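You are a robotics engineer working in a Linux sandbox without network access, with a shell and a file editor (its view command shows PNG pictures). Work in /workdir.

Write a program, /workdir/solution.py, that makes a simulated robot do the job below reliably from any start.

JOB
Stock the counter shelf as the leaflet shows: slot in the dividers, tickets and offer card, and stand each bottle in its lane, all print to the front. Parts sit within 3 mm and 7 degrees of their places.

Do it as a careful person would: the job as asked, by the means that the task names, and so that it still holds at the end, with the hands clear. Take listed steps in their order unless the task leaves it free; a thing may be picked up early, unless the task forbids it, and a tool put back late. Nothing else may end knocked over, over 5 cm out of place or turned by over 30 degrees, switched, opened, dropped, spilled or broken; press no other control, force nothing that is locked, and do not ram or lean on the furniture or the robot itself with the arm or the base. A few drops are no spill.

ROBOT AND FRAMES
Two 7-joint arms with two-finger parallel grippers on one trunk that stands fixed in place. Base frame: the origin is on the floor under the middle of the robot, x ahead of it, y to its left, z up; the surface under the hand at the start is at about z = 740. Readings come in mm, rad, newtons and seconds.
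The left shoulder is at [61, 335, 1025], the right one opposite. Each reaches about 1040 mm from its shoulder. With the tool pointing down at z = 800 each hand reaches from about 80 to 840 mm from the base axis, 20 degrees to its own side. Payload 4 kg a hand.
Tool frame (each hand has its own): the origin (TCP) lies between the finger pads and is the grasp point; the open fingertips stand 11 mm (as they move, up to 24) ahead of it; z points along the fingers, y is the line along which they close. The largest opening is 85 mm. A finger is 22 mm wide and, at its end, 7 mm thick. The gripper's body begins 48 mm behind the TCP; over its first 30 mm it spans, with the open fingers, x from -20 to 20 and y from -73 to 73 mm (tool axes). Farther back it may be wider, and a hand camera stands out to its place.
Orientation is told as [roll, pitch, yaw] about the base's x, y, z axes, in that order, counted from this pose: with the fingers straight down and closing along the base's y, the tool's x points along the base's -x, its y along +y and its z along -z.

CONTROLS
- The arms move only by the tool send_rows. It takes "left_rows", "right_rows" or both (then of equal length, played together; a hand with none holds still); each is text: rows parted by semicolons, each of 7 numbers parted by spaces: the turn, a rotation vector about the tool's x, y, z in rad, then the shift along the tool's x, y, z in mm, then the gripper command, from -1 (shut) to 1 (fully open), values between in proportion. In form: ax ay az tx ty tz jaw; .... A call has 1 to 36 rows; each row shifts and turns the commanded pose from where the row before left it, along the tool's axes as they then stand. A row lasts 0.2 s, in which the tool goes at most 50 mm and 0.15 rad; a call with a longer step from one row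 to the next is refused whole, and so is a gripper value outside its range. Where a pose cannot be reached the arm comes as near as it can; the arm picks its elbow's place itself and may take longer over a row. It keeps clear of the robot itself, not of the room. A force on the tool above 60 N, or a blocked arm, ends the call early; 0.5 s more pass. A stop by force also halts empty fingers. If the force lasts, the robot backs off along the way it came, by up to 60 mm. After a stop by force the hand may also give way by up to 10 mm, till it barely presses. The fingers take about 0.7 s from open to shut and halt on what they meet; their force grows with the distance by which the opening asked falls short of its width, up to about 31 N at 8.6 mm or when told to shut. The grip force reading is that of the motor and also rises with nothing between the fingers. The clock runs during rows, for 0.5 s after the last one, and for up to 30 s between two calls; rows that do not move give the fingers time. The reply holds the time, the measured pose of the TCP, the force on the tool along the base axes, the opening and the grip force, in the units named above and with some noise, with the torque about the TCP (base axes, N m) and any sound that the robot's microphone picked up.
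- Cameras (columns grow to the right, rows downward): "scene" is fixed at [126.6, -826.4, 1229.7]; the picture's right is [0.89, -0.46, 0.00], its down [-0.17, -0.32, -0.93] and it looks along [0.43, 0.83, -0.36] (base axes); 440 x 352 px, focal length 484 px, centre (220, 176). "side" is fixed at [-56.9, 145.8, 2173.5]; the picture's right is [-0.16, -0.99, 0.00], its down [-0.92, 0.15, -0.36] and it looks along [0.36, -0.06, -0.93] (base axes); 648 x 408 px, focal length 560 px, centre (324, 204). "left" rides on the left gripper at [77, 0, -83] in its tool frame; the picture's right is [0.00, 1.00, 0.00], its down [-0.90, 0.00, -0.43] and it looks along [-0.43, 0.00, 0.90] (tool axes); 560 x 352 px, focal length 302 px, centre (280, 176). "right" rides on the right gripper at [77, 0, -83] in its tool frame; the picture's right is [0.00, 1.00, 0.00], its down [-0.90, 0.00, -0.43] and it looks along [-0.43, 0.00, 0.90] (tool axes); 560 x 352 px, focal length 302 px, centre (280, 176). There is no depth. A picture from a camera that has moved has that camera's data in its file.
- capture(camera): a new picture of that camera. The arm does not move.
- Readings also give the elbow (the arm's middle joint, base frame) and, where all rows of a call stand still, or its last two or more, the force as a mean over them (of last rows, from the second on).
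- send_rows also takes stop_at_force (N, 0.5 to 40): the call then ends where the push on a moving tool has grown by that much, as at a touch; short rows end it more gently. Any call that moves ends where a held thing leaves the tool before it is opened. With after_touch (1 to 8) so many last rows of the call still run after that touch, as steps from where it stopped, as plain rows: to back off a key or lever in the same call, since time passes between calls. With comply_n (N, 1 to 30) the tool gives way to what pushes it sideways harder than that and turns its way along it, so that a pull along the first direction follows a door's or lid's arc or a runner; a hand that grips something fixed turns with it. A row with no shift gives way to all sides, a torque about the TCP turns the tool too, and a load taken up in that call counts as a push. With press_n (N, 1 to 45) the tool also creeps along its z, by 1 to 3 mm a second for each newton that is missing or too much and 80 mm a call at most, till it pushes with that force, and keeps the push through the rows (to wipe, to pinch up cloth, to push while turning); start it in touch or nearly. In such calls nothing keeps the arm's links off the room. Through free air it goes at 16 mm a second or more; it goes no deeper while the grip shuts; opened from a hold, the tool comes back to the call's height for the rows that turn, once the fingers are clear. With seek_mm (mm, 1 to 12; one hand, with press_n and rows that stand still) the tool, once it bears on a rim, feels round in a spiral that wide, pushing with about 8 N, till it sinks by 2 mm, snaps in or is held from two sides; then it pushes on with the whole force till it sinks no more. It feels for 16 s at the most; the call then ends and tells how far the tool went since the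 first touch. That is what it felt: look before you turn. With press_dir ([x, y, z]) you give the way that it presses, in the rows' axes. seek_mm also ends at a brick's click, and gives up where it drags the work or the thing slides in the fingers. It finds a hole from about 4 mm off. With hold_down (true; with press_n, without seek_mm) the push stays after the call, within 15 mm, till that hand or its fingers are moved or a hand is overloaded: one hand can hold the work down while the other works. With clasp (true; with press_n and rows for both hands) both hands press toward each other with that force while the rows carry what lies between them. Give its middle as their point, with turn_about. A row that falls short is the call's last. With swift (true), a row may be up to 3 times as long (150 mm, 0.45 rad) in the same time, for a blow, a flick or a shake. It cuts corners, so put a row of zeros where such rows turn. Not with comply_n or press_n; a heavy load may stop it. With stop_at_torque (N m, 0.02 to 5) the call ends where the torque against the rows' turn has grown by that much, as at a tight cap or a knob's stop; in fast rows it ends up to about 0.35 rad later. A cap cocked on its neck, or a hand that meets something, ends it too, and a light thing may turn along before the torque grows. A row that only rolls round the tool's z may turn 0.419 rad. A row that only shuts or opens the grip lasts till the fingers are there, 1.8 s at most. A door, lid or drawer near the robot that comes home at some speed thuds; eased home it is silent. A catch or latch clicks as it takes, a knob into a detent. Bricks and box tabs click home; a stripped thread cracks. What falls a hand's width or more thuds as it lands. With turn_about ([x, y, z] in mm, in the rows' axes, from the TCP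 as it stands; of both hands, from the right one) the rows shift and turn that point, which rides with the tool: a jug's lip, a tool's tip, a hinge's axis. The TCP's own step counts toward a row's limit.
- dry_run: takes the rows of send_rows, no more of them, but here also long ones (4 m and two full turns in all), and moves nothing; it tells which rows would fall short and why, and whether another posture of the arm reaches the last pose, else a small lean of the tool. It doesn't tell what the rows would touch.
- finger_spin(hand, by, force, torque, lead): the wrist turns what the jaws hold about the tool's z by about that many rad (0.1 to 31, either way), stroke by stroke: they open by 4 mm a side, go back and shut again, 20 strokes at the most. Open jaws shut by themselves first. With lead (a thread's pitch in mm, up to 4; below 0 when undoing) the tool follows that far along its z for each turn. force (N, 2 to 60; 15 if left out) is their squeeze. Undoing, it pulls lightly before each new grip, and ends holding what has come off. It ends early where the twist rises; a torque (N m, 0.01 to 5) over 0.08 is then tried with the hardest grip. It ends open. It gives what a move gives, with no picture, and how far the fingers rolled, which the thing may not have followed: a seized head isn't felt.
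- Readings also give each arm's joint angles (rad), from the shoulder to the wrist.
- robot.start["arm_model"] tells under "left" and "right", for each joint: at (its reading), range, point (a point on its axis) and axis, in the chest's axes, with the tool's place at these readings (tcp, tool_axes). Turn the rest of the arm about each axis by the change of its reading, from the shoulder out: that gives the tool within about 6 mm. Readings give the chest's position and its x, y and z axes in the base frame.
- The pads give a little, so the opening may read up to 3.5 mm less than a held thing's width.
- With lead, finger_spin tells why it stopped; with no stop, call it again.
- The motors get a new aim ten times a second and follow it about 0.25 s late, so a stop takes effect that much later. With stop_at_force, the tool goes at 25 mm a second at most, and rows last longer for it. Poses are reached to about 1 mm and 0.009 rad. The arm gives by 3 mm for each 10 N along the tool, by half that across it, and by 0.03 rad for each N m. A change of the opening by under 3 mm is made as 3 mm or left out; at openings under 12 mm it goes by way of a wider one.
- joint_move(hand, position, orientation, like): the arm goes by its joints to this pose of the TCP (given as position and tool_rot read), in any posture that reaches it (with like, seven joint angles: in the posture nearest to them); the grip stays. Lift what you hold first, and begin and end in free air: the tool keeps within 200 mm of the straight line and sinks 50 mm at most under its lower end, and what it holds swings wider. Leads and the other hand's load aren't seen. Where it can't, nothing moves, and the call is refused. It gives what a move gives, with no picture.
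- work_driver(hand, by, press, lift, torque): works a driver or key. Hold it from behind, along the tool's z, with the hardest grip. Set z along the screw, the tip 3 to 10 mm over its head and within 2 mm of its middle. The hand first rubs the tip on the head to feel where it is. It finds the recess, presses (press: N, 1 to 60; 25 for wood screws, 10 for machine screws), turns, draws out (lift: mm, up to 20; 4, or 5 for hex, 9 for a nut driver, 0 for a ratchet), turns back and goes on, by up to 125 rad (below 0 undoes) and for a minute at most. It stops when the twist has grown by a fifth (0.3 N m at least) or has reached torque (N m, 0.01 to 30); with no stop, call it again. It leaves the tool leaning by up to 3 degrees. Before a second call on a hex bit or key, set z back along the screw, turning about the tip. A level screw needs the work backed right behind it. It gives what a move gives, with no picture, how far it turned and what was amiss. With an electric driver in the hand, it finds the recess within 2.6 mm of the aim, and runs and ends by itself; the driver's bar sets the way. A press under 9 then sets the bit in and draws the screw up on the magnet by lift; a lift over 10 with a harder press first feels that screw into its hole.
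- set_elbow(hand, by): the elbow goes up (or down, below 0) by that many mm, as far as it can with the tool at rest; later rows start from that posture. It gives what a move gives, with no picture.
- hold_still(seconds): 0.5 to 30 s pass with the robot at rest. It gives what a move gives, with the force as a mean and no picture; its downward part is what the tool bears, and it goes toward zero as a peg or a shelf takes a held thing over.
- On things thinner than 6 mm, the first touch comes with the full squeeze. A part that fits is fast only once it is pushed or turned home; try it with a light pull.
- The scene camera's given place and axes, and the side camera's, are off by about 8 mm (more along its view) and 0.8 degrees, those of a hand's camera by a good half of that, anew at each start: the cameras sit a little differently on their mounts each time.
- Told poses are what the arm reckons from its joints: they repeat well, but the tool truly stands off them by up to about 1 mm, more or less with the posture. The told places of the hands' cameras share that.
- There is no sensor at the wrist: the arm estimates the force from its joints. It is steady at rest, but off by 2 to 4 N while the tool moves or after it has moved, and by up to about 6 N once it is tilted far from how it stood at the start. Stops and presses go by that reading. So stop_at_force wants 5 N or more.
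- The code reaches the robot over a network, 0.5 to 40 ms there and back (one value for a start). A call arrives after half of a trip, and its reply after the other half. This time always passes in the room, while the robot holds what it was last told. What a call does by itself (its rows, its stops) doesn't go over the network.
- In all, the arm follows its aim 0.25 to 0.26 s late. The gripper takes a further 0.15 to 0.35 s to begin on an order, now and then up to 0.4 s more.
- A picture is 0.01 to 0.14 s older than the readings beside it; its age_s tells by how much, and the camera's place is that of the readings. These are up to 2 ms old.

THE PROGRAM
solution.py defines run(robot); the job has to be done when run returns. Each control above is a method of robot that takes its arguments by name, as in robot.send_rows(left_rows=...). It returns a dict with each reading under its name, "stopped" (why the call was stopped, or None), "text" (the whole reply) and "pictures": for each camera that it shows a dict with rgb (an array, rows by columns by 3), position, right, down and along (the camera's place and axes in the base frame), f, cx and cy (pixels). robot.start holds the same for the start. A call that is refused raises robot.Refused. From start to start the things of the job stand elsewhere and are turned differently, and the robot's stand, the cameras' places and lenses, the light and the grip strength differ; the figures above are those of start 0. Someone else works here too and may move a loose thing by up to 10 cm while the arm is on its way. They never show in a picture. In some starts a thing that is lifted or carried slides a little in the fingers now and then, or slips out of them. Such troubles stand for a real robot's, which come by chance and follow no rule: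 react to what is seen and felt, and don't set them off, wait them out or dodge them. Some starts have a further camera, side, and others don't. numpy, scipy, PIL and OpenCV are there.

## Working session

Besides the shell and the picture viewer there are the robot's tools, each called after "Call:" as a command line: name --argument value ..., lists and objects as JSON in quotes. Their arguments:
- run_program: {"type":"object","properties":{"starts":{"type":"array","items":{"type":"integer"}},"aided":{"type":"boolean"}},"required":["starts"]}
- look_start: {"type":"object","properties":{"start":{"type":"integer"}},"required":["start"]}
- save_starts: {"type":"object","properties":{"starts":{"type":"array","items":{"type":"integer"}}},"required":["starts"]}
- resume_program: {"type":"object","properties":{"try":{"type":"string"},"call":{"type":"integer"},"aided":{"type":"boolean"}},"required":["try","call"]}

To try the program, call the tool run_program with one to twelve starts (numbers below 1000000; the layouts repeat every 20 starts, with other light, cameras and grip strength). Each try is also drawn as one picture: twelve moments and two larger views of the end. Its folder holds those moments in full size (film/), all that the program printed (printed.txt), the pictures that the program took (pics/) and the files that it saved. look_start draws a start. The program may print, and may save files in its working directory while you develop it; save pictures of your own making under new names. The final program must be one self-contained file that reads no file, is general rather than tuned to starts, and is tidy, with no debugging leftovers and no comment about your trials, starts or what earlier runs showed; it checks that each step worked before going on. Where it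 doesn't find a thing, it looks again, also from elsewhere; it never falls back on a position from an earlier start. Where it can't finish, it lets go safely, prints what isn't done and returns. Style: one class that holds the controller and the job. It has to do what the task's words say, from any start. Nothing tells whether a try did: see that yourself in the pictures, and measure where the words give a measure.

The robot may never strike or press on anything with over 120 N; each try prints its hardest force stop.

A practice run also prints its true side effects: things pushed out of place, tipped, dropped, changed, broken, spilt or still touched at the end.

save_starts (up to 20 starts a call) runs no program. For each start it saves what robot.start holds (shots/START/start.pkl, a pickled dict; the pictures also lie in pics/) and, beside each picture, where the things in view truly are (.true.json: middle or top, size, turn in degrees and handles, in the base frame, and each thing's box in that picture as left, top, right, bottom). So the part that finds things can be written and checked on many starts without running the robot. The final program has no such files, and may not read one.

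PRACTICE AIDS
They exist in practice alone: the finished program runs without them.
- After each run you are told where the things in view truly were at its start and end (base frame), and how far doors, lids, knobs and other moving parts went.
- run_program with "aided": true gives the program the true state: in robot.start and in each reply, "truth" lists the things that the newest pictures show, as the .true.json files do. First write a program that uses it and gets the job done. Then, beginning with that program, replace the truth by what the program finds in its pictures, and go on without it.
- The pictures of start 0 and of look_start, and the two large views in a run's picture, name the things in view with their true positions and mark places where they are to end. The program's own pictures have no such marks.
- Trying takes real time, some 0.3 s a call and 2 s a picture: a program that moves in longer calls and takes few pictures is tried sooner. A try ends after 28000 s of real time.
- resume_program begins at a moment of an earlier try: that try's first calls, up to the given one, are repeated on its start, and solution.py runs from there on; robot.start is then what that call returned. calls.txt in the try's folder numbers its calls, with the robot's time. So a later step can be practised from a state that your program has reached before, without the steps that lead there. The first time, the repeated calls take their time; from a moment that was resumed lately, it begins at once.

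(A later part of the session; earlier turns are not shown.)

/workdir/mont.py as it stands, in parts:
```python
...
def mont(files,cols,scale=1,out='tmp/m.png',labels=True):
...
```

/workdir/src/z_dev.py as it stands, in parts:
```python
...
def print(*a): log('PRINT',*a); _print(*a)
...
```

Call:
run_program --starts '[201,202,203,204,205,206,207,208,209,210,211,212]' --aided false

```text
start 201: the program ran to its end; ended at 1472 s after 871 calls; force stops 0; side effects: none; picture: runs/045_start201/film.png
truly, at the start (base frame, mm): counter shelf middle [620.0, 19.0, 827.0], turned -94.0 degrees; shelf divider middle [440.0, 192.0, 776.0], turned -96.0 degrees; shelf divider middle [478.0, 188.0, 776.0], turned -96.0 degrees; shelf divider middle [429.0, 91.0, 776.0], turned -96.0 degrees; shelf divider middle [466.0, 86.0, 776.0], turned -96.0 degrees; shelf ticket middle [447.0, -95.0, 768.0], turned -96.0 degrees; shelf ticket middle [418.0, -11.0, 768.0], turned -96.0 degrees; shelf ticket middle [489.0, -59.0, 768.0], turned -96.0 degrees; shelf ticket middle [409.0, -90.0, 768.0], turned -96.0 degrees; shelf ticket middle [455.0, -15.0, 768.0], turned -96.0 degrees; special offer card middle [510.0, 133.0, 787.0], turned -96.0 degrees; small toilet gel bottle middle [484.0, -230.0, 819.0], turned -73.0 degrees; small toilet gel bottle middle [582.0, -335.0, 819.0], turned -103.0 degrees; small floor cleaner bottle middle [480.0, -326.0, 819.0], turned -18.0 degrees; small floor cleaner bottle middle [665.0, -232.0, 819.0], turned -146.0 degrees; small dish liquid bottle middle [569.0, -234.0, 819.0], turned 37.0 degrees
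truly, at the end (base frame, mm): counter shelf middle [620.0, 19.0, 827.0], turned -94.0 degrees; shelf divider middle [614.0, -83.0, 776.0], turned -4.0 degrees; shelf divider middle [627.0, 121.0, 776.0], turned -4.0 degrees; shelf divider middle [619.0, -15.0, 776.0], turned -4.0 degrees; shelf divider middle [623.0, 53.0, 776.0], turned -4.0 degrees; shelf ticket middle [563.0, 159.0, 768.0], turned -94.0 degrees; shelf ticket middle [558.0, 90.0, 768.0], turned -94.0 degrees; shelf ticket middle [554.0, 24.0, 768.0], turned -94.0 degrees; shelf ticket middle [546.0, -112.0, 768.0], turned -94.0 degrees; shelf ticket middle [550.0, -44.0, 768.0], turned -94.0 degrees; special offer card middle [686.0, 15.0, 940.0], turned -94.0 degrees; small toilet gel bottle middle [649.0, 154.0, 823.0], turned -93.0 degrees; small toilet gel bottle middle [609.0, 157.0, 823.0], turned -93.0 degrees; small floor cleaner bottle middle [604.0, 88.0, 823.0], turned -93.0 degrees; small floor cleaner bottle middle [646.0, 86.0, 823.0], turned -94.0 degrees; small dish liquid bottle middle [641.0, 18.0, 823.0], turned -94.0 degrees

start 202: the program ran to its end; ended at 1518 s after 877 calls; force stops 0; side effects: none; picture: runs/045_start202/film.png
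truly, at the start (base frame, mm): counter shelf middle [596.0, 27.0, 827.0], turned -85.0 degrees; shelf divider middle [381.0, 161.0, 776.0], turned -88.0 degrees; shelf divider middle [419.0, 162.0, 776.0], turned -88.0 degrees; shelf divider middle [384.0, 59.0, 776.0], turned -88.0 degrees; shelf divider middle [422.0, 60.0, 776.0], turned -88.0 degrees; shelf ticket middle [427.0, -122.0, 768.0], turned -88.0 degrees; shelf ticket middle [387.0, -43.0, 768.0], turned -88.0 degrees; shelf ticket middle [464.0, -81.0, 768.0], turned -88.0 degrees; shelf ticket middle [389.0, -123.0, 768.0], turned -88.0 degrees; shelf ticket middle [425.0, -42.0, 768.0], turned -88.0 degrees; special offer card middle [458.0, 112.0, 787.0], turned -88.0 degrees; small toilet gel bottle middle [449.0, -236.0, 819.0], turned -24.0 degrees; small toilet gel bottle middle [551.0, -337.0, 819.0], turned 111.0 degrees; small floor cleaner bottle middle [466.0, -338.0, 819.0], turned -14.0 degrees; small floor cleaner bottle middle [634.0, -240.0, 819.0], turned -124.0 degrees; small dish liquid bottle middle [549.0, -241.0, 819.0], turned 41.0 degrees
truly, at the end (base frame, mm): counter shelf middle [596.0, 27.0, 827.0], turned -85.0 degrees; shelf divider middle [604.0, -74.0, 776.0], turned 5.0 degrees; shelf divider middle [586.0, 129.0, 776.0], turned 5.0 degrees; shelf divider middle [598.0, -7.0, 776.0], turned 5.0 degrees; shelf divider middle [593.0, 61.0, 776.0], turned 5.0 degrees; shelf ticket middle [517.0, 157.0, 768.0], turned -85.0 degrees; shelf ticket middle [524.0, 88.0, 768.0], turned -85.0 degrees; shelf ticket middle [531.0, 21.0, 768.0], turned -85.0 degrees; shelf ticket middle [542.0, -114.0, 768.0], turned -85.0 degrees; shelf ticket middle [536.0, -46.0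, 768.0], turned -85.0 degrees; special offer card middle [662.0, 34.0, 940.0], turned -85.0 degrees; small toilet gel bottle middle [606.0, 165.0, 823.0], turned -85.0 degrees; small toilet gel bottle middle [564.0, 162.0, 823.0], turned -86.0 degrees; small floor cleaner bottle middle [572.0, 93.0, 823.0], turned -85.0 degrees; small floor cleaner bottle middle [611.0, 96.0, 823.0], turned -85.0 degrees; small dish liquid bottle middle [616.0, 29.0, 823.0], turned -85.0 degrees

start 203: the program ran to its end; ended at 1594 s after 913 calls; force stops 0; side effects: none; picture: runs/045_start203/film.png
truly, at the start (base frame, mm): counter shelf middle [519.0, -35.0, 827.0], turned -77.0 degrees; shelf divider middle [303.0, 84.0, 776.0], turned -86.0 degrees; shelf divider middle [341.0, 87.0, 776.0], turned -86.0 degrees; shelf divider middle [310.0, -18.0, 776.0], turned -86.0 degrees; shelf divider middle [348.0, -15.0, 776.0], turned -86.0 degrees; shelf ticket middle [361.0, -196.0, 768.0], turned -86.0 degrees; shelf ticket middle [317.0, -119.0, 768.0], turned -86.0 degrees; shelf ticket middle [396.0, -154.0, 768.0], turned -86.0 degrees; shelf ticket middle [323.0, -199.0, 768.0], turned -86.0 degrees; shelf ticket middle [355.0, -117.0, 768.0], turned -86.0 degrees; special offer card middle [382.0, 39.0, 787.0], turned -86.0 degrees; small toilet gel bottle middle [386.0, -336.0, 819.0], turned -68.0 degrees; small toilet gel bottle middle [475.0, -429.0, 819.0], turned 112.0 degrees; small floor cleaner bottle middle [396.0, -450.0, 819.0], turned 86.0 degrees; small floor cleaner bottle middle [556.0, -329.0, 819.0], turned -123.0 degrees; small dish liquid bottle middle [455.0, -310.0, 819.0], turned -140.0 degrees
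truly, at the end (base frame, mm): counter shelf middle [519.0, -35.0, 827.0], turned -77.0 degrees; shelf divider middle [541.0, -134.0, 776.0], turned 13.0 degrees; shelf divider middle [496.0, 65.0, 776.0], turned 13.0 degrees; shelf divider middle [527.0, -68.0, 776.0], turned 13.0 degrees; shelf divider middle [512.0, -1.0, 776.0], turned 13.0 degrees; shelf ticket middle [425.0, 84.0, 768.0], turned -77.0 degrees; shelf ticket middle [440.0, 17.0, 768.0], turned -77.0 degrees; shelf ticket middle [455.0, -49.0, 768.0], turned -77.0 degrees; shelf ticket middle [485.0, -183.0, 768.0], turned -77.0 degrees; shelf ticket middle [471.0, -116.0, 768.0], turned -77.0 degrees; special offer card middle [584.0, -21.0, 940.0], turned -77.0 degrees; small toilet gel bottle middle [509.0, 103.0, 823.0], turned -77.0 degrees; small toilet gel bottle middle [470.0, 95.0, 823.0], turned -78.0 degrees; small floor cleaner bottle middle [484.0, 28.0, 823.0], turned -76.0 degrees; small floor cleaner bottle middle [525.0, 36.0, 823.0], turned -77.0 degrees; small dish liquid bottle middle [539.0, -31.0, 823.0], turned -77.0 degrees
Setback: the card 0 is not as it was

start 204: the program ran to its end; ended at 2333 s after 1237 calls; force stops 0; side effects: none; picture: runs/045_start204/film.png
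truly, at the start (base frame, mm): counter shelf middle [528.0, 38.0, 827.0], turned -94.0 degrees; shelf divider middle [351.0, 160.0, 776.0], turned -100.0 degrees; shelf divider middle [389.0, 154.0, 776.0], turned -100.0 degrees; shelf divider middle [334.0, 60.0, 776.0], turned -100.0 degrees; shelf divider middle [371.0, 53.0, 776.0], turned -100.0 degrees; shelf ticket middle [340.0, -126.0, 768.0], turned -100.0 degrees; shelf ticket middle [316.0, -41.0, 768.0], turned -100.0 degrees; shelf ticket middle [384.0, -93.0, 768.0], turned -100.0 degrees; shelf ticket middle [302.0, -119.0, 768.0], turned -100.0 degrees; shelf ticket middle [353.0, -47.0, 768.0], turned -100.0 degrees; special offer card middle [417.0, 97.0, 787.0], turned -100.0 degrees; small toilet gel bottle middle [366.0, -259.0, 819.0], turned -72.0 degrees; small toilet gel bottle middle [448.0, -357.0, 819.0], turned 108.0 degrees; small floor cleaner bottle middle [363.0, -355.0, 819.0], turned -17.0 degrees; small floor cleaner bottle middle [536.0, -264.0, 819.0], turned -127.0 degrees; small dish liquid bottle middle [451.0, -261.0, 819.0], turned 38.0 degrees
truly, at the end (base frame, mm): counter shelf middle [528.0, 38.0, 827.0], turned -94.0 degrees; shelf divider middle [520.0, -64.0, 776.0], turned -4.0 degrees; shelf divider middle [535.0, 139.0, 776.0], turned -4.0 degrees; shelf divider middle [526.0, 4.0, 776.0], turned -4.0 degrees; shelf divider middle [531.0, 71.0, 776.0], turned -4.0 degrees; shelf ticket middle [472.0, 178.0, 768.0], turned -94.0 degrees; shelf ticket middle [467.0, 111.0, 768.0], turned -94.0 degrees; shelf ticket middle [462.0, 43.0, 768.0], turned -94.0 degrees; shelf ticket middle [452.0, -94.0, 768.0], turned -94.0 degrees; shelf ticket middle [458.0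, -25.0, 768.0], turned -94.0 degrees; special offer card middle [594.0, 33.0, 940.0], turned -94.0 degrees; small toilet gel bottle middle [560.0, 172.0, 823.0], turned -94.0 degrees; small toilet gel bottle middle [517.0, 176.0, 823.0], turned -94.0 degrees; small floor cleaner bottle middle [512.0, 106.0, 823.0], turned -93.0 degrees; small floor cleaner bottle middle [554.0, 105.0, 823.0], turned -93.0 degrees; small dish liquid bottle middle [547.0, 37.0, 823.0], turned -95.0 degrees
Setback: the right hand has lost its part
Setback: the right hand has lost its part
Setback: the fingers missed the divider 0
Setback: the right hand fell short by 23 mm
Setback: the right hand fell short by 26 mm
Setback: the left hand has lost its part
Setback: the left hand has lost its part
Setback: the left hand has lost its part

start 205: the program ran to its end; ended at 1602 s after 947 calls; force stops 0; side effects: none; picture: runs/045_start205/film.png
truly, at the start (base frame, mm): counter shelf middle [559.0, -101.0, 827.0], turned -103.0 degrees; shelf divider middle [355.0, 43.0, 776.0], turned -95.0 degrees; shelf divider middle [392.0, 39.0, 776.0], turned -95.0 degrees; shelf divider middle [345.0, -59.0, 776.0], turned -95.0 degrees; shelf divider middle [383.0, -63.0, 776.0], turned -95.0 degrees; shelf ticket middle [366.0, -244.0, 768.0], turned -95.0 degrees; shelf ticket middle [335.0, -161.0, 768.0], turned -95.0 degrees; shelf ticket middle [407.0, -208.0, 768.0], turned -95.0 degrees; shelf ticket middle [328.0, -240.0, 768.0], turned -95.0 degrees; shelf ticket middle [373.0, -164.0, 768.0], turned -95.0 degrees; special offer card middle [425.0, -15.0, 787.0], turned -95.0 degrees; small toilet gel bottle middle [400.0, -386.0, 819.0], turned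 -69.0 degrees; small toilet gel bottle middle [487.0, -480.0, 819.0], turned 111.0 degrees; small floor cleaner bottle middle [402.0, -482.0, 819.0], turned -14.0 degrees; small floor cleaner bottle middle [570.0, -382.0, 819.0], turned -124.0 degrees; small dish liquid bottle middle [480.0, -360.0, 819.0], turned -158.0 degrees
truly, at the end (base frame, mm): counter shelf middle [559.0, -101.0, 827.0], turned -103.0 degrees; shelf divider middle [536.0, -200.0, 776.0], turned -13.0 degrees; shelf divider middle [581.0, -1.0, 776.0], turned -13.0 degrees; shelf divider middle [551.0, -134.0, 776.0], turned -13.0 degrees; shelf divider middle [567.0, -67.0, 776.0], turned -13.0 degrees; shelf ticket middle [525.0, 46.0, 768.0], turned -103.0 degrees; shelf ticket middle [509.0, -20.0, 768.0], turned -103.0 degrees; shelf ticket middle [495.0, -86.0, 768.0], turned -103.0 degrees; shelf ticket middle [464.0, -218.0, 768.0], turned -103.0 degrees; shelf ticket middle [479.0, -153.0, 768.0], turned -103.0 degrees; special offer card middle [623.0, -115.0, 940.0], turned -103.0 degrees; small toilet gel bottle middle [610.0, 26.0, 823.0], turned -103.0 degrees; small toilet gel bottle middle [570.0, 37.0, 823.0], turned -103.0 degrees; small floor cleaner bottle middle [553.0, -30.0, 823.0], turned -103.0 degrees; small floor cleaner bottle middle [594.0, -40.0, 823.0], turned -103.0 degrees; small dish liquid bottle middle [579.0, -106.0, 823.0], turned -103.0 degrees
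Setback: the right hand has lost its part
Setback: the right hand has lost its part

start 206: the program ran to its end; ended at 1915 s after 1054 calls; force stops 0; side effects: none; picture: runs/045_start206/film.png
truly, at the start (base frame, mm): counter shelf middle [631.0, 41.0, 827.0], turned -87.0 degrees; shelf divider middle [407.0, 127.0, 776.0], turned -83.0 degrees; shelf divider middle [445.0, 131.0, 776.0], turned -83.0 degrees; shelf divider middle [419.0, 26.0, 776.0], turned -83.0 degrees; shelf divider middle [457.0, 30.0, 776.0], turned -83.0 degrees; shelf ticket middle [478.0, -151.0, 768.0], turned -83.0 degrees; shelf ticket middle [431.0, -76.0, 768.0], turned -83.0 degrees; shelf ticket middle [511.0, -107.0, 768.0], turned -83.0 degrees; shelf ticket middle [441.0, -155.0, 768.0], turned -83.0 degrees; shelf ticket middle [469.0, -71.0, 768.0], turned -83.0 degrees; special offer card middle [489.0, 85.0, 787.0], turned -83.0 degrees; small toilet gel bottle middle [529.0, -291.0, 819.0], turned -56.0 degrees; small toilet gel bottle middle [634.0, -364.0, 819.0], turned 124.0 degrees; small floor cleaner bottle middle [551.0, -384.0, 819.0], turned -1.0 degrees; small floor cleaner bottle middle [694.0, -251.0, 819.0], turned -111.0 degrees; small dish liquid bottle middle [612.0, -271.0, 819.0], turned 54.0 degrees
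truly, at the end (base frame, mm): counter shelf middle [631.0, 41.0, 827.0], turned -87.0 degrees; shelf divider middle [635.0, -61.0, 776.0], turned 3.0 degrees; shelf divider middle [625.0, 143.0, 776.0], turned 3.0 degrees; shelf divider middle [631.0, 8.0, 776.0], turned 3.0 degrees; shelf divider middle [630.0, 75.0, 776.0], turned 3.0 degrees; shelf ticket middle [558.0, 175.0, 768.0], turned -88.0 degrees; shelf ticket middle [562.0, 107.0, 768.0], turned -87.0 degrees; shelf ticket middle [565.0, 38.0, 768.0], turned -87.0 degrees; shelf ticket middle [571.0, -97.0, 768.0], turned -88.0 degrees; shelf ticket middle [567.0, -29.0, 768.0], turned -87.0 degrees; special offer card middle [697.0, 44.0, 940.0], turned -87.0 degrees; small toilet gel bottle middle [645.0, 178.0, 823.0], turned -86.0 degrees; small toilet gel bottle middle [602.0, 176.0, 823.0], turned -88.0 degrees; small floor cleaner bottle middle [607.0, 108.0, 823.0], turned -88.0 degrees; small floor cleaner bottle middle [650.0, 110.0, 823.0], turned -87.0 degrees; small dish liquid bottle middle [652.0, 43.0, 823.0], turned -88.0 degrees
Setback: the ticket 3 is not as it was
Setback: the left hand has lost its part
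Setback: the left hand has lost its part
Setback: the left hand has lost its part

start 207: the program ran to its end; ended at 1453 s after 857 calls; force stops 0; side effects: none; picture: runs/045_start207/film.png
truly, at the start (base frame, mm): counter shelf middle [548.0, 54.0, 827.0], turned -90.0 degrees; shelf divider middle [340.0, 172.0, 776.0], turned -88.0 degrees; shelf divider middle [378.0, 173.0, 776.0], turned -88.0 degrees; shelf divider middle [343.0, 70.0, 776.0], turned -88.0 degrees; shelf divider middle [381.0, 71.0, 776.0], turned -88.0 degrees; shelf ticket middle [386.0, -111.0, 768.0], turned -88.0 degrees; shelf ticket middle [346.0, -32.0, 768.0], turned -88.0 degrees; shelf ticket middle [423.0, -70.0, 768.0], turned -88.0 degrees; shelf ticket middle [348.0, -112.0, 768.0], turned -88.0 degrees; shelf ticket middle [383.0, -31.0, 768.0], turned -88.0 degrees; special offer card middle [417.0, 123.0, 787.0], turned -88.0 degrees; small toilet gel bottle middle [437.0, -245.0, 819.0], turned -69.0 degrees; small toilet gel bottle middle [525.0, -339.0, 819.0], turned 111.0 degrees; small floor cleaner bottle middle [440.0, -341.0, 819.0], turned -14.0 degrees; small floor cleaner bottle middle [607.0, -241.0, 819.0], turned -124.0 degrees; small dish liquid bottle middle [514.0, -222.0, 819.0], turned 71.0 degrees
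truly, at the end (base frame, mm): counter shelf middle [548.0, 54.0, 827.0], turned -90.0 degrees; shelf divider middle [550.0, -47.0, 776.0], turned 0.0 degrees; shelf divider middle [548.0, 157.0, 776.0], turned 0.0 degrees; shelf divider middle [548.0, 20.0, 776.0], turned 0.0 degrees; shelf divider middle [548.0, 88.0, 776.0], turned 1.0 degrees; shelf ticket middle [481.0, 190.0, 768.0], turned -89.0 degrees; shelf ticket middle [482.0, 122.0, 768.0], turned -89.0 degrees; shelf ticket middle [482.0, 55.0, 768.0], turned -89.0 degrees; shelf ticket middle [484.0, -82.0, 768.0], turned -89.0 degrees; shelf ticket middle [483.0, -13.0, 768.0], turned -90.0 degrees; special offer card middle [614.0, 55.0, 940.0], turned -89.0 degrees; small toilet gel bottle middle [567.0, 190.0, 823.0], turned -91.0 degrees; small toilet gel bottle middle [526.0, 191.0, 823.0], turned -90.0 degrees; small floor cleaner bottle middle [528.0, 124.0, 823.0], turned -90.0 degrees; small floor cleaner bottle middle [567.0, 123.0, 823.0], turned -90.0 degrees; small dish liquid bottle middle [568.0, 53.0, 823.0], turned -89.0 degrees

start 208: the program ran to its end; ended at 1759 s after 1051 calls; force stops 0; side effects: none; picture: runs/045_start208/film.png
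truly, at the start (base frame, mm): counter shelf middle [551.0, -21.0, 827.0], turned -95.0 degrees; shelf divider middle [342.0, 147.0, 776.0], turned -93.0 degrees; shelf divider middle [380.0, 144.0, 776.0], turned -93.0 degrees; shelf divider middle [336.0, 45.0, 776.0], turned -93.0 degrees; shelf divider middle [374.0, 43.0, 776.0], turned -93.0 degrees; shelf ticket middle [364.0, -139.0, 768.0], turned -93.0 degrees; shelf ticket middle [330.0, -57.0, 768.0], turned -93.0 degrees; shelf ticket middle [404.0, -101.0, 768.0], turned -93.0 degrees; shelf ticket middle [326.0, -137.0, 768.0], turned -93.0 degrees; shelf ticket middle [368.0, -59.0, 768.0], turned -93.0 degrees; special offer card middle [415.0, 91.0, 787.0], turned -93.0 degrees; small toilet gel bottle middle [402.0, -242.0, 819.0], turned 39.0 degrees; small toilet gel bottle middle [472.0, -367.0, 819.0], turned -14.0 degrees; small floor cleaner bottle middle [395.0, -354.0, 819.0], turned -18.0 degrees; small floor cleaner bottle middle [569.0, -267.0, 819.0], turned -128.0 degrees; small dish liquid bottle middle [490.0, -248.0, 819.0], turned 10.0 degrees
truly, at the end (base frame, mm): counter shelf middle [551.0, -21.0, 827.0], turned -95.0 degrees; shelf divider middle [542.0, -123.0, 776.0], turned -5.0 degrees; shelf divider middle [554.0, 12.0, 776.0], turned -5.0 degrees; shelf divider middle [549.0, -55.0, 776.0], turned -5.0 degrees; shelf divider middle [560.0, 80.0, 776.0], turned -4.0 degrees; shelf ticket middle [497.0, 119.0, 768.0], turned -95.0 degrees; shelf ticket middle [490.0, 51.0, 768.0], turned -94.0 degrees; shelf ticket middle [486.0, -16.0, 768.0], turned -95.0 degrees; shelf ticket middle [474.0, -152.0, 768.0], turned -95.0 degrees; shelf ticket middle [479.0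, -83.0, 768.0], turned -95.0 degrees; special offer card middle [617.0, -27.0, 940.0], turned -95.0 degrees; small toilet gel bottle middle [582.0, 112.0, 823.0], turned -94.0 degrees; small toilet gel bottle middle [543.0, 117.0, 823.0], turned -94.0 degrees; small floor cleaner bottle middle [536.0, 47.0, 823.0], turned -95.0 degrees; small floor cleaner bottle middle [577.0, 44.0, 823.0], turned -93.0 degrees; small dish liquid bottle middle [573.0, -22.0, 823.0], turned -95.0 degrees
Setback: the left hand has lost its part
Setback: the left hand has lost its part

start 209: the program ran to its end; ended at 1439 s after 841 calls; force stops 0; side effects: none; picture: runs/045_start209/film.png
truly, at the start (base frame, mm): counter shelf middle [647.0, 17.0, 827.0], turned -97.0 degrees; shelf divider middle [457.0, 176.0, 776.0], turned -95.0 degrees; shelf divider middle [495.0, 173.0, 776.0], turned -95.0 degrees; shelf divider middle [447.0, 75.0, 776.0], turned -95.0 degrees; shelf divider middle [485.0, 71.0, 776.0], turned -95.0 degrees; shelf ticket middle [468.0, -110.0, 768.0], turned -95.0 degrees; shelf ticket middle [438.0, -27.0, 768.0], turned -95.0 degrees; shelf ticket middle [509.0, -74.0, 768.0], turned -95.0 degrees; shelf ticket middle [430.0, -106.0, 768.0], turned -95.0 degrees; shelf ticket middle [475.0, -30.0, 768.0], turned -95.0 degrees; special offer card middle [528.0, 118.0, 787.0], turned -95.0 degrees; small toilet gel bottle middle [512.0, -249.0, 819.0], turned -74.0 degrees; small toilet gel bottle middle [592.0, -333.0, 819.0], turned 6.0 degrees; small floor cleaner bottle middle [506.0, -345.0, 819.0], turned -19.0 degrees; small floor cleaner bottle middle [682.0, -260.0, 819.0], turned -129.0 degrees; small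 dish liquid bottle middle [597.0, -255.0, 819.0], turned 36.0 degrees
truly, at the end (base frame, mm): counter shelf middle [647.0, 17.0, 827.0], turned -97.0 degrees; shelf divider middle [634.0, -84.0, 776.0], turned -7.0 degrees; shelf divider middle [658.0, 119.0, 776.0], turned -7.0 degrees; shelf divider middle [642.0, -17.0, 776.0], turned -7.0 degrees; shelf divider middle [651.0, 51.0, 776.0], turned -7.0 degrees; shelf ticket middle [598.0, 160.0, 768.0], turned -97.0 degrees; shelf ticket middle [589.0, 93.0, 768.0], turned -97.0 degrees; shelf ticket middle [581.0, 25.0, 768.0], turned -96.0 degrees; shelf ticket middle [564.0, -111.0, 768.0], turned -97.0 degrees; shelf ticket middle [572.0, -42.0, 768.0], turned -97.0 degrees; special offer card middle [712.0, 9.0, 940.0], turned -97.0 degrees; small toilet gel bottle middle [684.0, 150.0, 823.0], turned -98.0 degrees; small toilet gel bottle middle [642.0, 153.0, 823.0], turned -96.0 degrees; small floor cleaner bottle middle [636.0, 86.0, 823.0], turned -97.0 degrees; small floor cleaner bottle middle [676.0, 82.0, 823.0], turned -95.0 degrees; small dish liquid bottle middle [667.0, 15.0, 823.0], turned -97.0 degrees

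start 210: the program ran to its end; ended at 1555 s after 878 calls; force stops 0; side effects: none; picture: runs/045_start210/film.png
truly, at the start (base frame, mm): counter shelf middle [506.0, 52.0, 827.0], turned -84.0 degrees; shelf divider middle [287.0, 143.0, 776.0], turned -81.0 degrees; shelf divider middle [324.0, 149.0, 776.0], turned -81.0 degrees; shelf divider middle [302.0, 42.0, 776.0], turned -81.0 degrees; shelf divider middle [340.0, 48.0, 776.0], turned -81.0 degrees; shelf ticket middle [368.0, -132.0, 768.0], turned -81.0 degrees; shelf ticket middle [318.0, -58.0, 768.0], turned -81.0 degrees; shelf ticket middle [399.0, -86.0, 768.0], turned -81.0 degrees; shelf ticket middle [330.0, -137.0, 768.0], turned -81.0 degrees; shelf ticket middle [356.0, -53.0, 768.0], turned -81.0 degrees; special offer card middle [370.0, 104.0, 787.0], turned -81.0 degrees; small toilet gel bottle middle [419.0, -270.0, 819.0], turned -59.0 degrees; small toilet gel bottle middle [521.0, -348.0, 819.0], turned 121.0 degrees; small floor cleaner bottle middle [432.0, -350.0, 819.0], turned -26.0 degrees; small floor cleaner bottle middle [586.0, -237.0, 819.0], turned -114.0 degrees; small dish liquid bottle middle [503.0, -253.0, 819.0], turned 51.0 degrees
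truly, at the end (base frame, mm): counter shelf middle [506.0, 52.0, 827.0], turned -84.0 degrees; shelf divider middle [516.0, -49.0, 776.0], turned 6.0 degrees; shelf divider middle [495.0, 154.0, 776.0], turned 6.0 degrees; shelf divider middle [508.0, 18.0, 776.0], turned 6.0 degrees; shelf divider middle [503.0, 86.0, 776.0], turned 6.0 degrees; shelf ticket middle [426.0, 182.0, 768.0], turned -85.0 degrees; shelf ticket middle [433.0, 113.0, 768.0], turned -84.0 degrees; shelf ticket middle [440.0, 46.0, 768.0], turned -84.0 degrees; shelf ticket middle [454.0, -90.0, 768.0], turned -84.0 degrees; shelf ticket middle [446.0, -23.0, 768.0], turned -84.0 degrees; special offer card middle [571.0, 59.0, 940.0], turned -84.0 degrees; small toilet gel bottle middle [514.0, 188.0, 823.0], turned -85.0 degrees; small toilet gel bottle middle [471.0, 187.0, 823.0], turned -85.0 degrees; small floor cleaner bottle middle [479.0, 118.0, 823.0], turned -84.0 degrees; small floor cleaner bottle middle [519.0, 122.0, 823.0], turned -84.0 degrees; small dish liquid bottle middle [525.0, 55.0, 823.0], turned -85.0 degrees
Setback: the left hand has lost its part

start 211: the program ran to its end; ended at 1654 s after 962 calls; force stops 0; side effects: none; picture: runs/045_start211/film.png
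truly, at the start (base frame, mm): counter shelf middle [503.0, 23.0, 827.0], turned -87.0 degrees; shelf divider middle [306.0, 137.0, 776.0], turned -87.0 degrees; shelf divider middle [344.0, 138.0, 776.0], turned -87.0 degrees; shelf divider middle [311.0, 35.0, 776.0], turned -87.0 degrees; shelf divider middle [349.0, 37.0, 776.0], turned -87.0 degrees; shelf ticket middle [358.0, -145.0, 768.0], turned -87.0 degrees; shelf ticket middle [316.0, -67.0, 768.0], turned -87.0 degrees; shelf ticket middle [394.0, -104.0, 768.0], turned -87.0 degrees; shelf ticket middle [320.0, -147.0, 768.0], turned -87.0 degrees; shelf ticket middle [354.0, -65.0, 768.0], turned -87.0 degrees; special offer card middle [385.0, 89.0, 787.0], turned -87.0 degrees; small toilet gel bottle middle [414.0, -263.0, 819.0], turned -65.0 degrees; small toilet gel bottle middle [507.0, -351.0, 819.0], turned 115.0 degrees; small floor cleaner bottle middle [413.0, -369.0, 819.0], turned 11.0 degrees; small floor cleaner bottle middle [584.0, -249.0, 819.0], turned -120.0 degrees; small dish liquid bottle middle [499.0, -256.0, 819.0], turned 45.0 degrees
truly, at the end (base frame, mm): counter shelf middle [503.0, 23.0, 827.0], turned -87.0 degrees; shelf divider middle [509.0, -78.0, 776.0], turned 3.0 degrees; shelf divider middle [497.0, 125.0, 776.0], turned 3.0 degrees; shelf divider middle [505.0, -11.0, 776.0], turned 3.0 degrees; shelf divider middle [501.0, 57.0, 776.0], turned 3.0 degrees; shelf ticket middle [428.0, 155.0, 768.0], turned -86.0 degrees; shelf ticket middle [433.0, 86.0, 768.0], turned -87.0 degrees; shelf ticket middle [437.0, 19.0, 768.0], turned -87.0 degrees; shelf ticket middle [446.0, -117.0, 768.0], turned -87.0 degrees; shelf ticket middle [441.0, -48.0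, 768.0], turned -86.0 degrees; special offer card middle [569.0, 27.0, 940.0], turned -87.0 degrees; small toilet gel bottle middle [516.0, 159.0, 823.0], turned -87.0 degrees; small toilet gel bottle middle [474.0, 157.0, 823.0], turned -86.0 degrees; small floor cleaner bottle middle [478.0, 88.0, 823.0], turned -87.0 degrees; small floor cleaner bottle middle [519.0, 92.0, 823.0], turned -87.0 degrees; small dish liquid bottle middle [522.0, 23.0, 823.0], turned -87.0 degrees

start 212: the program ran to its end; ended at 1766 s after 951 calls; force stops 0; side effects: none; picture: runs/045_start212/film.png
truly, at the start (base frame, mm): counter shelf middle [576.0, -69.0, 827.0], turned -88.0 degrees; shelf divider middle [385.0, 119.0, 776.0], turned -96.0 degrees; shelf divider middle [423.0, 115.0, 776.0], turned -96.0 degrees; shelf divider middle [374.0, 18.0, 776.0], turned -96.0 degrees; shelf divider middle [412.0, 14.0, 776.0], turned -96.0 degrees; shelf ticket middle [393.0, -167.0, 768.0], turned -96.0 degrees; shelf ticket middle [364.0, -84.0, 768.0], turned -96.0 degrees; shelf ticket middle [435.0, -132.0, 768.0], turned -96.0 degrees; shelf ticket middle [355.0, -163.0, 768.0], turned -96.0 degrees; shelf ticket middle [402.0, -88.0, 768.0], turned -96.0 degrees; special offer card middle [455.0, 60.0, 787.0], turned -96.0 degrees; small toilet gel bottle middle [424.0, -311.0, 819.0], turned -73.0 degrees; small toilet gel bottle middle [504.0, -411.0, 819.0], turned 107.0 degrees; small floor cleaner bottle middle [419.0, -407.0, 819.0], turned -18.0 degrees; small floor cleaner bottle middle [589.0, -328.0, 819.0], turned 56.0 degrees; small dish liquid bottle middle [509.0, -315.0, 819.0], turned 37.0 degrees
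truly, at the end (base frame, mm): counter shelf middle [576.0, -69.0, 827.0], turned -88.0 degrees; shelf divider middle [579.0, -171.0, 776.0], turned 2.0 degrees; shelf divider middle [576.0, -104.0, 776.0], turned 2.0 degrees; shelf divider middle [574.0, -36.0, 776.0], turned 2.0 degrees; shelf divider middle [571.0, 33.0, 776.0], turned 2.0 degrees; shelf ticket middle [505.0, 65.0, 768.0], turned -88.0 degrees; shelf ticket middle [507.0, -3.0, 768.0], turned -88.0 degrees; shelf ticket middle [509.0, -71.0, 768.0], turned -88.0 degrees; shelf ticket middle [514.0, -207.0, 768.0], turned -88.0 degrees; shelf ticket middle [512.0, -139.0, 768.0], turned -88.0 degrees; special offer card middle [641.0, -68.0, 940.0], turned -88.0 degrees; small toilet gel bottle middle [590.0, 67.0, 823.0], turned -89.0 degrees; small toilet gel bottle middle [550.0, 65.0, 823.0], turned -85.0 degrees; small floor cleaner bottle middle [552.0, -4.0, 823.0], turned -88.0 degrees; small floor cleaner bottle middle [593.0, -1.0, 823.0], turned -89.0 degrees; small dish liquid bottle middle [596.0, -68.0, 823.0], turned -88.0 degrees
Setback: the right hand has lost its part
```

```bash
cd /workdir && ls runs/045_start201 runs/045_start201/film && ls runs/045_start201/pics | tail -8 && ls runs/045_start201/pics | wc -l && for s in 201 202 203 204 205 206 207 208 209 210 211 212; do echo "== $s"; cat runs/045_start$s/printed.txt; done; ls *.py *.sh | tr '\n' ' '; cp solution.py solution_045.py; cp -r src src_045
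```

```text
runs/045_start201:
calls.txt
film
film.png
pics
printed.txt
solution.py

runs/045_start201/film:
00_0s.png
01_50s.png
02_126s.png
03_177s.png
04_252s.png
05_348s.png
06_487s.png
07_669s.png
08_930s.png
09_1090s.png
10_1283s.png
11_1472s.png
899_right.json
899_right.png
911_right.json
911_right.png
914_right.json
914_right.png
924_right.json
924_right.png
242
== 201
== 202
== 203
Setback: the card 0 is not as it was
== 204
Setback: the right hand has lost its part
Setback: the right hand has lost its part
Setback: the fingers missed the divider 0
Setback: the right hand fell short by 23 mm
Setback: the right hand fell short by 26 mm
Setback: the left hand has lost its part
Setback: the left hand has lost its part
Setback: the left hand has lost its part
== 205
Setback: the right hand has lost its part
Setback: the right hand has lost its part
== 206
Setback: the ticket 3 is not as it was
Setback: the left hand has lost its part
Setback: the left hand has lost its part
Setback: the left hand has lost its part
== 207
== 208
Setback: the left hand has lost its part
Setback: the left hand has lost its part
== 209
== 210
Setback: the left hand has lost its part
== 211
== 212
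Setback: the right hand has lost its part
base.py build.py cr.py dev.py e1.py e2.py e3.py e4.py ed.py fitbottle.py fitrack.py fitshelf.py kin.py l.sh lg.sh mkstate.py mont.py r.sh rp.py sfm.py solution.py st.py sv.py t1.py t10.py t11.py t12.py t13.py t14.py t15.py t16.py t17.py t18.py t19.py t2.py t20.py t21.py t22.py t23.py t24.py t25.py t26.py t27.py t3.py t30.py t31.py t32.py t33.py t33a.py t34.py t35.py t36.py t37.py t38.py t39.py t4.py t40.py t41.py t42.py t43.py t44.py t45.py t5.py t6.py t7.py t8.py t9.py truth.py vis.py 
```

View /workdir/runs/045_start204/film.png

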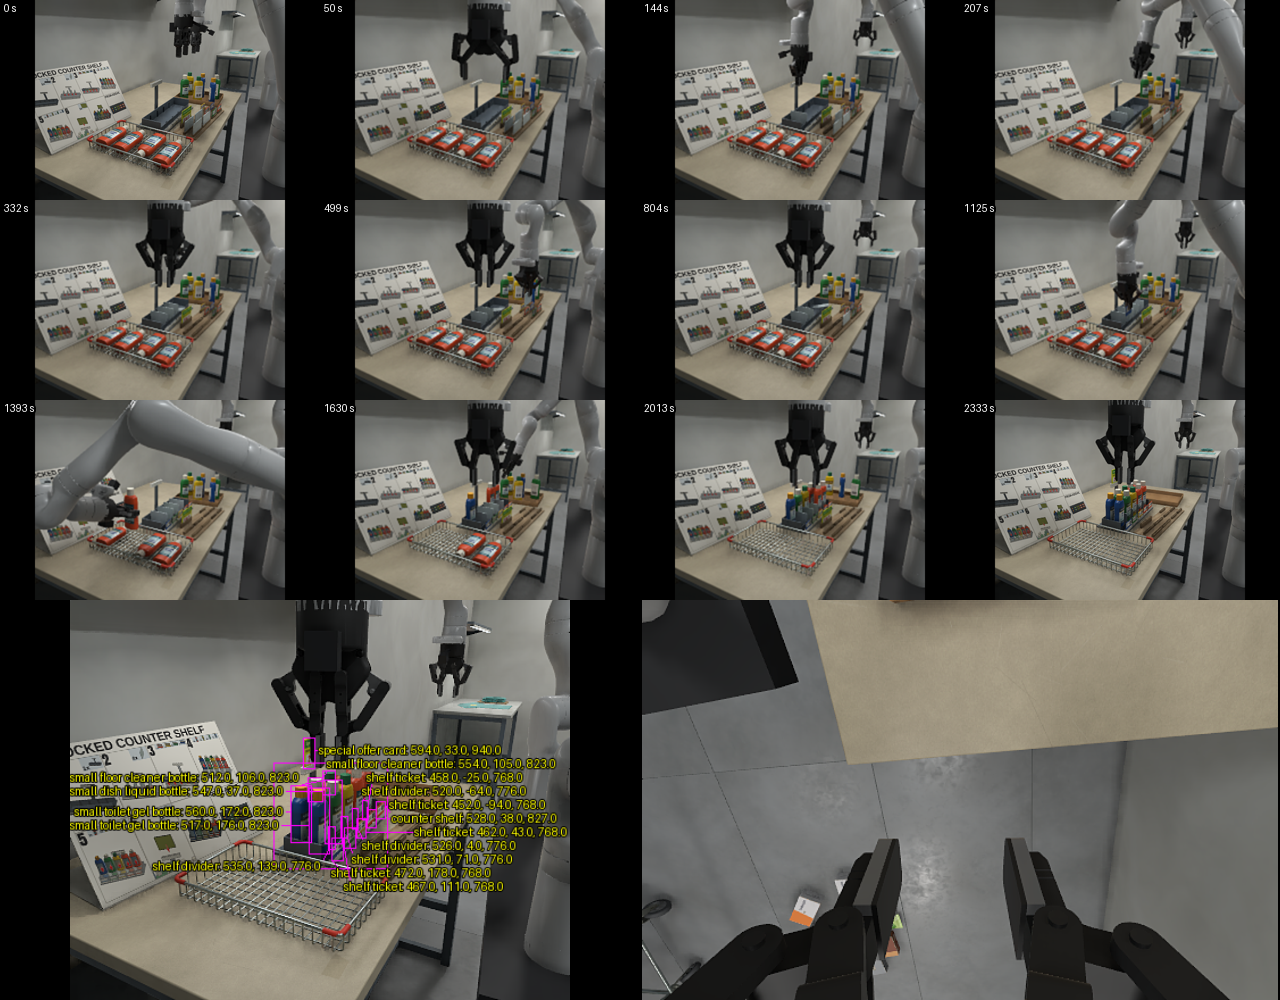

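```bash
cd /workdir && cat > /tmp/m045.py <<'E'
import numpy as np
D={
201:"620 19 -94|614 -83 -4;627 121 -4;619 -15 -4;623 53 -4|563 159 -94;558 90 -94;554 24 -94;546 -112 -94;550 -44 -94|686 15 -94|649 154 -93;609 157 -93;604 88 -93;646 86 -94;641 18 -94",
202:"596 27 -85|604 -74 5;586 129 5;598 -7 5;593 61 5|517 157 -85;524 88 -85;531 21 -85;542 -114 -85;536 -46 -85|662 34 -85|606 165 -85;564 162 -86;572 93 -85;611 96 -85;616 29 -85",
203:"519 -35 -77|541 -134 13;496 65 13;527 -68 13;512 -1 13|425 84 -77;440 17 -77;455 -49 -77;485 -183 -77;471 -116 -77|584 -21 -77|509 103 -77;470 95 -78;484 28 -76;525 36 -77;539 -31 -77",
204:"528 38 -94|520 -64 -4;535 139 -4;526 4 -4;531 71 -4|472 178 -94;467 111 -94;462 43 -94;452 -94 -94;458 -25 -94|594 33 -94|560 172 -94;517 176 -94;512 106 -93;554 105 -93;547 37 -95",
205:"559 -101 -103|536 -200 -13;581 -1 -13;551 -134 -13;567 -67 -13|525 46 -103;509 -20 -103;495 -86 -103;464 -218 -103;479 -153 -103|623 -115 -103|610 26 -103;570 37 -103;553 -30 -103;594 -40 -103;579 -106 -103",
206:"631 41 -87|635 -61 3;625 143 3;631 8 3;630 75 3|558 175 -88;562 107 -87;565 38 -87;571 -97 -88;567 -29 -87|697 44 -87|645 178 -86;602 176 -88;607 108 -88;650 110 -87;652 43 -88",
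207:"548 54 -90|550 -47 0;548 157 0;548 20 0;548 88 1|481 190 -89;482 122 -89;482 55 -89;484 -82 -89;483 -13 -90|614 55 -89|567 190 -91;526 191 -90;528 124 -90;567 123 -90;568 53 -89",
208:"551 -21 -95|542 -123 -5;554 12 -5;549 -55 -5;560 80 -4|497 119 -95;490 51 -94;486 -16 -95;474 -152 -95;479 -83 -95|617 -27 -95|582 112 -94;543 117 -94;536 47 -95;577 44 -93;573 -22 -95",
209:"647 17 -97|634 -84 -7;658 119 -7;642 -17 -7;651 51 -7|598 160 -97;589 93 -97;581 25 -96;564 -111 -97;572 -42 -97|712 9 -97|684 150 -98;642 153 -96;636 86 -97;676 82 -95;667 15 -97",
210:"506 52 -84|516 -49 6;495 154 6;508 18 6;503 86 6|426 182 -85;433 113 -84;440 46 -84;454 -90 -84;446 -23 -84|571 59 -84|514 188 -85;471 187 -85;479 118 -84;519 122 -84;525 55 -85",
211:"503 23 -87|509 -78 3;497 125 3;505 -11 3;501 57 3|428 155 -86;433 86 -87;437 19 -87;446 -117 -87;441 -48 -86|569 27 -87|516 159 -87;474 157 -86;478 88 -87;519 92 -87;522 23 -87",
212:"576 -69 -88|579 -171 2;576 -104 2;574 -36 2;571 33 2|505 65 -88;507 -3 -88;509 -71 -88;514 -207 -88;512 -139 -88|641 -68 -88|590 67 -89;550 65 -85;552 -4 -88;593 -1 -89;596 -68 -88",
}
def measure(D):
  for s,t in D.items():
    g=[np.array([[float(v) for v in r.split()] for r in p.split(';')]) for p in t.split('|')]
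    c=g[0][0]; best=None
    def errs(dy):
        a=np.radians(c[2]+90+dy); R=np.array([[np.cos(a),-np.sin(a)],[np.sin(a),np.cos(a)]])
        L=[(x[:,:2]-c[:2])@R for x in g[1:]]
        e=[[min(np.hypot(p[0],p[1]-y) for y in(-102.3,-34.1,34.1,102.3)) for p in L[0]],
           [np.hypot(p[0]+66.1,p[1]-y) if i<3 else min(np.hypot(p[0]+66.1,p[1]-k) for k in(-68.2,-136.4)) for i,(p,y) in enumerate(zip(L[1],(136.4,68.2,0,0,0)))],
           [np.hypot(L[2][0,0]-66.3,L[2][0,1])],
           [np.hypot(abs(p[0])-20.6,p[1]-y) for p,y in zip(L[3],(136.4,136.4,68.2,68.2,0))]]
        return e
    e0=errs(0)
    ang=max(np.abs(g[1][:,2]-90-c[2]).max(),*[np.abs(x[:,2]-c[2]).max() for x in g[2:]])
    print(s,'worst mm div/ticket/card/bottle',[round(float(max(x)),1) for x in e0],'worst deg',ang)
if __name__=='__main__': measure(D)
E
python /tmp/m045.py; cat mont.py; tail -40 runs/045_start201/calls.txt | cut -c1-110; ls runs/045_start201/pics | grep png | tail -24 | tr '\n' ' '
```

```text
201 worst mm div/ticket/card/bottle [1.4, 1.8, 0.6, 1.1] worst deg 1.0
202 worst mm div/ticket/card/bottle [1.3, 1.3, 1.2, 2.5] worst deg 1.0
203 worst mm div/ticket/card/bottle [1.2, 1.5, 1.0, 2.5] worst deg 1.0
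204 worst mm div/ticket/card/bottle [1.2, 0.8, 0.4, 2.0] worst deg 1.0
205 worst mm div/ticket/card/bottle [1.1, 1.0, 1.1, 1.3] worst deg 0.0
206 worst mm div/ticket/card/bottle [2.1, 2.2, 0.5, 2.0] worst deg 1.0
207 worst mm div/ticket/card/bottle [2.4, 2.1, 1.0, 1.9] worst deg 1.0
208 worst mm div/ticket/card/bottle [1.0, 2.0, 0.2, 1.8] worst deg 2.0
209 worst mm div/ticket/card/bottle [1.5, 1.3, 0.8, 2.2] worst deg 2.0
210 worst mm div/ticket/card/bottle [1.6, 1.4, 0.9, 2.5] worst deg 1.0
211 worst mm div/ticket/card/bottle [1.3, 2.0, 0.6, 2.2] worst deg 1.0
212 worst mm div/ticket/card/bottle [1.5, 1.0, 1.8, 2.6] worst deg 3.0
import sys,cv2,numpy as np
def mont(files,cols,scale=1,out='tmp/m.png',labels=True):
    ims=[]
    for f in files:
        im=cv2.imread(f) if isinstance(f,str) else f
        if scale!=1: im=cv2.resize(im,None,fx=scale,fy=scale,interpolation=cv2.INTER_CUBIC if scale>1 else cv2.INTER_AREA)
        if labels and isinstance(f,str): cv2.putText(im,f[-28:],(3,12),0,0.4,(0,0,255),1)
        ims.append(im)
    h=max(i.shape[0] for i in ims); w=max(i.shape[1] for i in ims)
    rows=(len(ims)+cols-1)//cols
    M=np.zeros((rows*h,cols*w,3),np.uint8)
    for k,i in enumerate(ims):
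        M[k//cols*h:k//cols*h+i.shape[0],k%cols*w:k%cols*w+i.shape[1]]=i
    cv2.imwrite(out,M)
if __name__=='__main__':
    mont(sys.argv[3:],int(sys.argv[1]),float(sys.argv[2]))
832 1406.7 s send_rows
833 1406.7 s capture
834 1409.8 s dry_run
835 1412.3 s send_rows
836 1412.3 s capture
837 1412.4 s dry_run
838 1417.7 s send_rows
839 1417.7 s capture
840 1423.1 s send_rows
841 1423.1 s dry_run
842 1426.0 s send_rows
843 1427.5 s send_rows
844 1427.5 s capture
845 1429.0 s send_rows
846 1429.9 s send_rows
847 1430.8 s send_rows
848 1432.9 s send_rows
849 1433.8 s send_rows
850 1434.7 s send_rows
851 1435.7 s send_rows
852 1436.8 s send_rows
853 1436.8 s dry_run
854 1441.1 s send_rows
855 1441.1 s capture
856 1443.1 s send_rows
857 1444.6 s send_rows
858 1444.6 s capture
859 1446.8 s send_rows
860 1447.7 s send_rows
861 1448.6 s send_rows
862 1449.5 s send_rows
863 1453.0 s send_rows
864 1454.4 s send_rows
865 1455.9 s send_rows
866 1456.0 s dry_run
867 1463.7 s send_rows
868 1463.7 s capture
869 1464.7 s dry_run
870 1470.4 s send_rows
871 1471.5 s joint_move
773_left.png 784_left.png 787_left.png 793_right.png 804_right.png 809_right.png 820_right.png 822_right.png 825_right.png 836_right.png 841_right.png 851_right.png 854_right.png 859_right.png 870_right.png 875_right.png 885_right.png 888_right.png 891_right.png 894_right.png 899_right.png 911_right.png 914_right.png 924_right.png 
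```

```bash
cd /workdir && export OMP_NUM_THREADS=1 && python - <<'E'
import glob,os,cv2
from mont import mont
def pics(s): return sorted(glob.glob(f'runs/045_start{s}/pics/*.png'),key=lambda f:int(os.path.basename(f).split('_')[0]))
mont(pics(201)[-12:],3,0.8,'tmp/a045.png')
mont([pics(s)[-1] for s in range(201,213)],3,1,'tmp/b045.png')
E
grep -n "def " src/d_job.py | tr '\n' ';' | cut -c1-2500
```

```text
3:    def measure(self, thing, views, spread, scales=(3, 2, 1, 1), also=(), share=.38):;16:    def best_fit(self, thing, views, candidates, also=()):;32:    def detect(self, thing, views, searches, also=()):;41:    def scatter(self, posture, centre, size, turn=np.pi, count=50000):;46:    def pinpoint(self, part, views, centre):;58:    def orient(self, part, views, guesses, also=()):;62:    def locate(self, part, goal):;85:    def find_bottles(self, views, centre, size):;102:    def read_label(self, bottle, views):;119:    def views_of(self, hand, point, distance=400, turns=(0, 100)):;124:    def recount(self, hand, point):;133:    def level(self, stand):;136:    def note_alarm(self, thing, last):;141:    def follow(self, stand, hand, *views):;153:    def follow_part(self, part, hand, views, turn=.1):;167:    def stands_in(self, hand, part, seat):;179:    def face(self, hand, part, turn=0., lean=.3):;185:    def survey(self, attempt):;218:    def beside(self, hand):;222:    def balance(self, hand, views):;237:    def read_rack(self, views):;248:    def pick(self, part, grip):;283:    def let_go(self, hand, base=None):;290:    def lower(self, hand, goal, height):;298:    def bias(seat):;303:    def put(self, hand, seat):;308:        def over(height, across=0):;311:        def as_expected(distance):;342:    def deliver(self, hand, seat):;358:    def retrieve(self, hand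, part, seats):;371:    def touch(self, part, grip):;388:    def back_off(self, hand, distance):;391:    def take_up(self, part, grip):;402:    def nudge(self, part):;409:        def room(way):;412:        def spare(way):;433:    def make_room(self, part, step):;448:    def examine(self, holder):;473:    def fitting(self, hand, part, goal, poses, costs):;479:    def hand_over(self, giver, goal):;500:    def regain(self, part, step, attempt):;525:    def stopovers(self, part):;534:    def detours(self, part, seats, goal):;544:    def next_move(self, step, parts):;557:    def stray(self, part):;562:    def offset(self, step):;566:    def seated(self, step, latitude):;569:    def inspect(self, step):;584:    def suits(self, part, step):;587:    def advance(self, step, attempt):;603:    def persist(self, action, *arguments):;613:    def review(self, attempt):;625:    def leaflet(self):;627:        def step(kind, colour, x, y, floor=FLOOR, turn=0.):;636:    def withdraw(self, hand):;648:    def complete(self, steps):;653:    def work(self):;667:def run(robot):;
```

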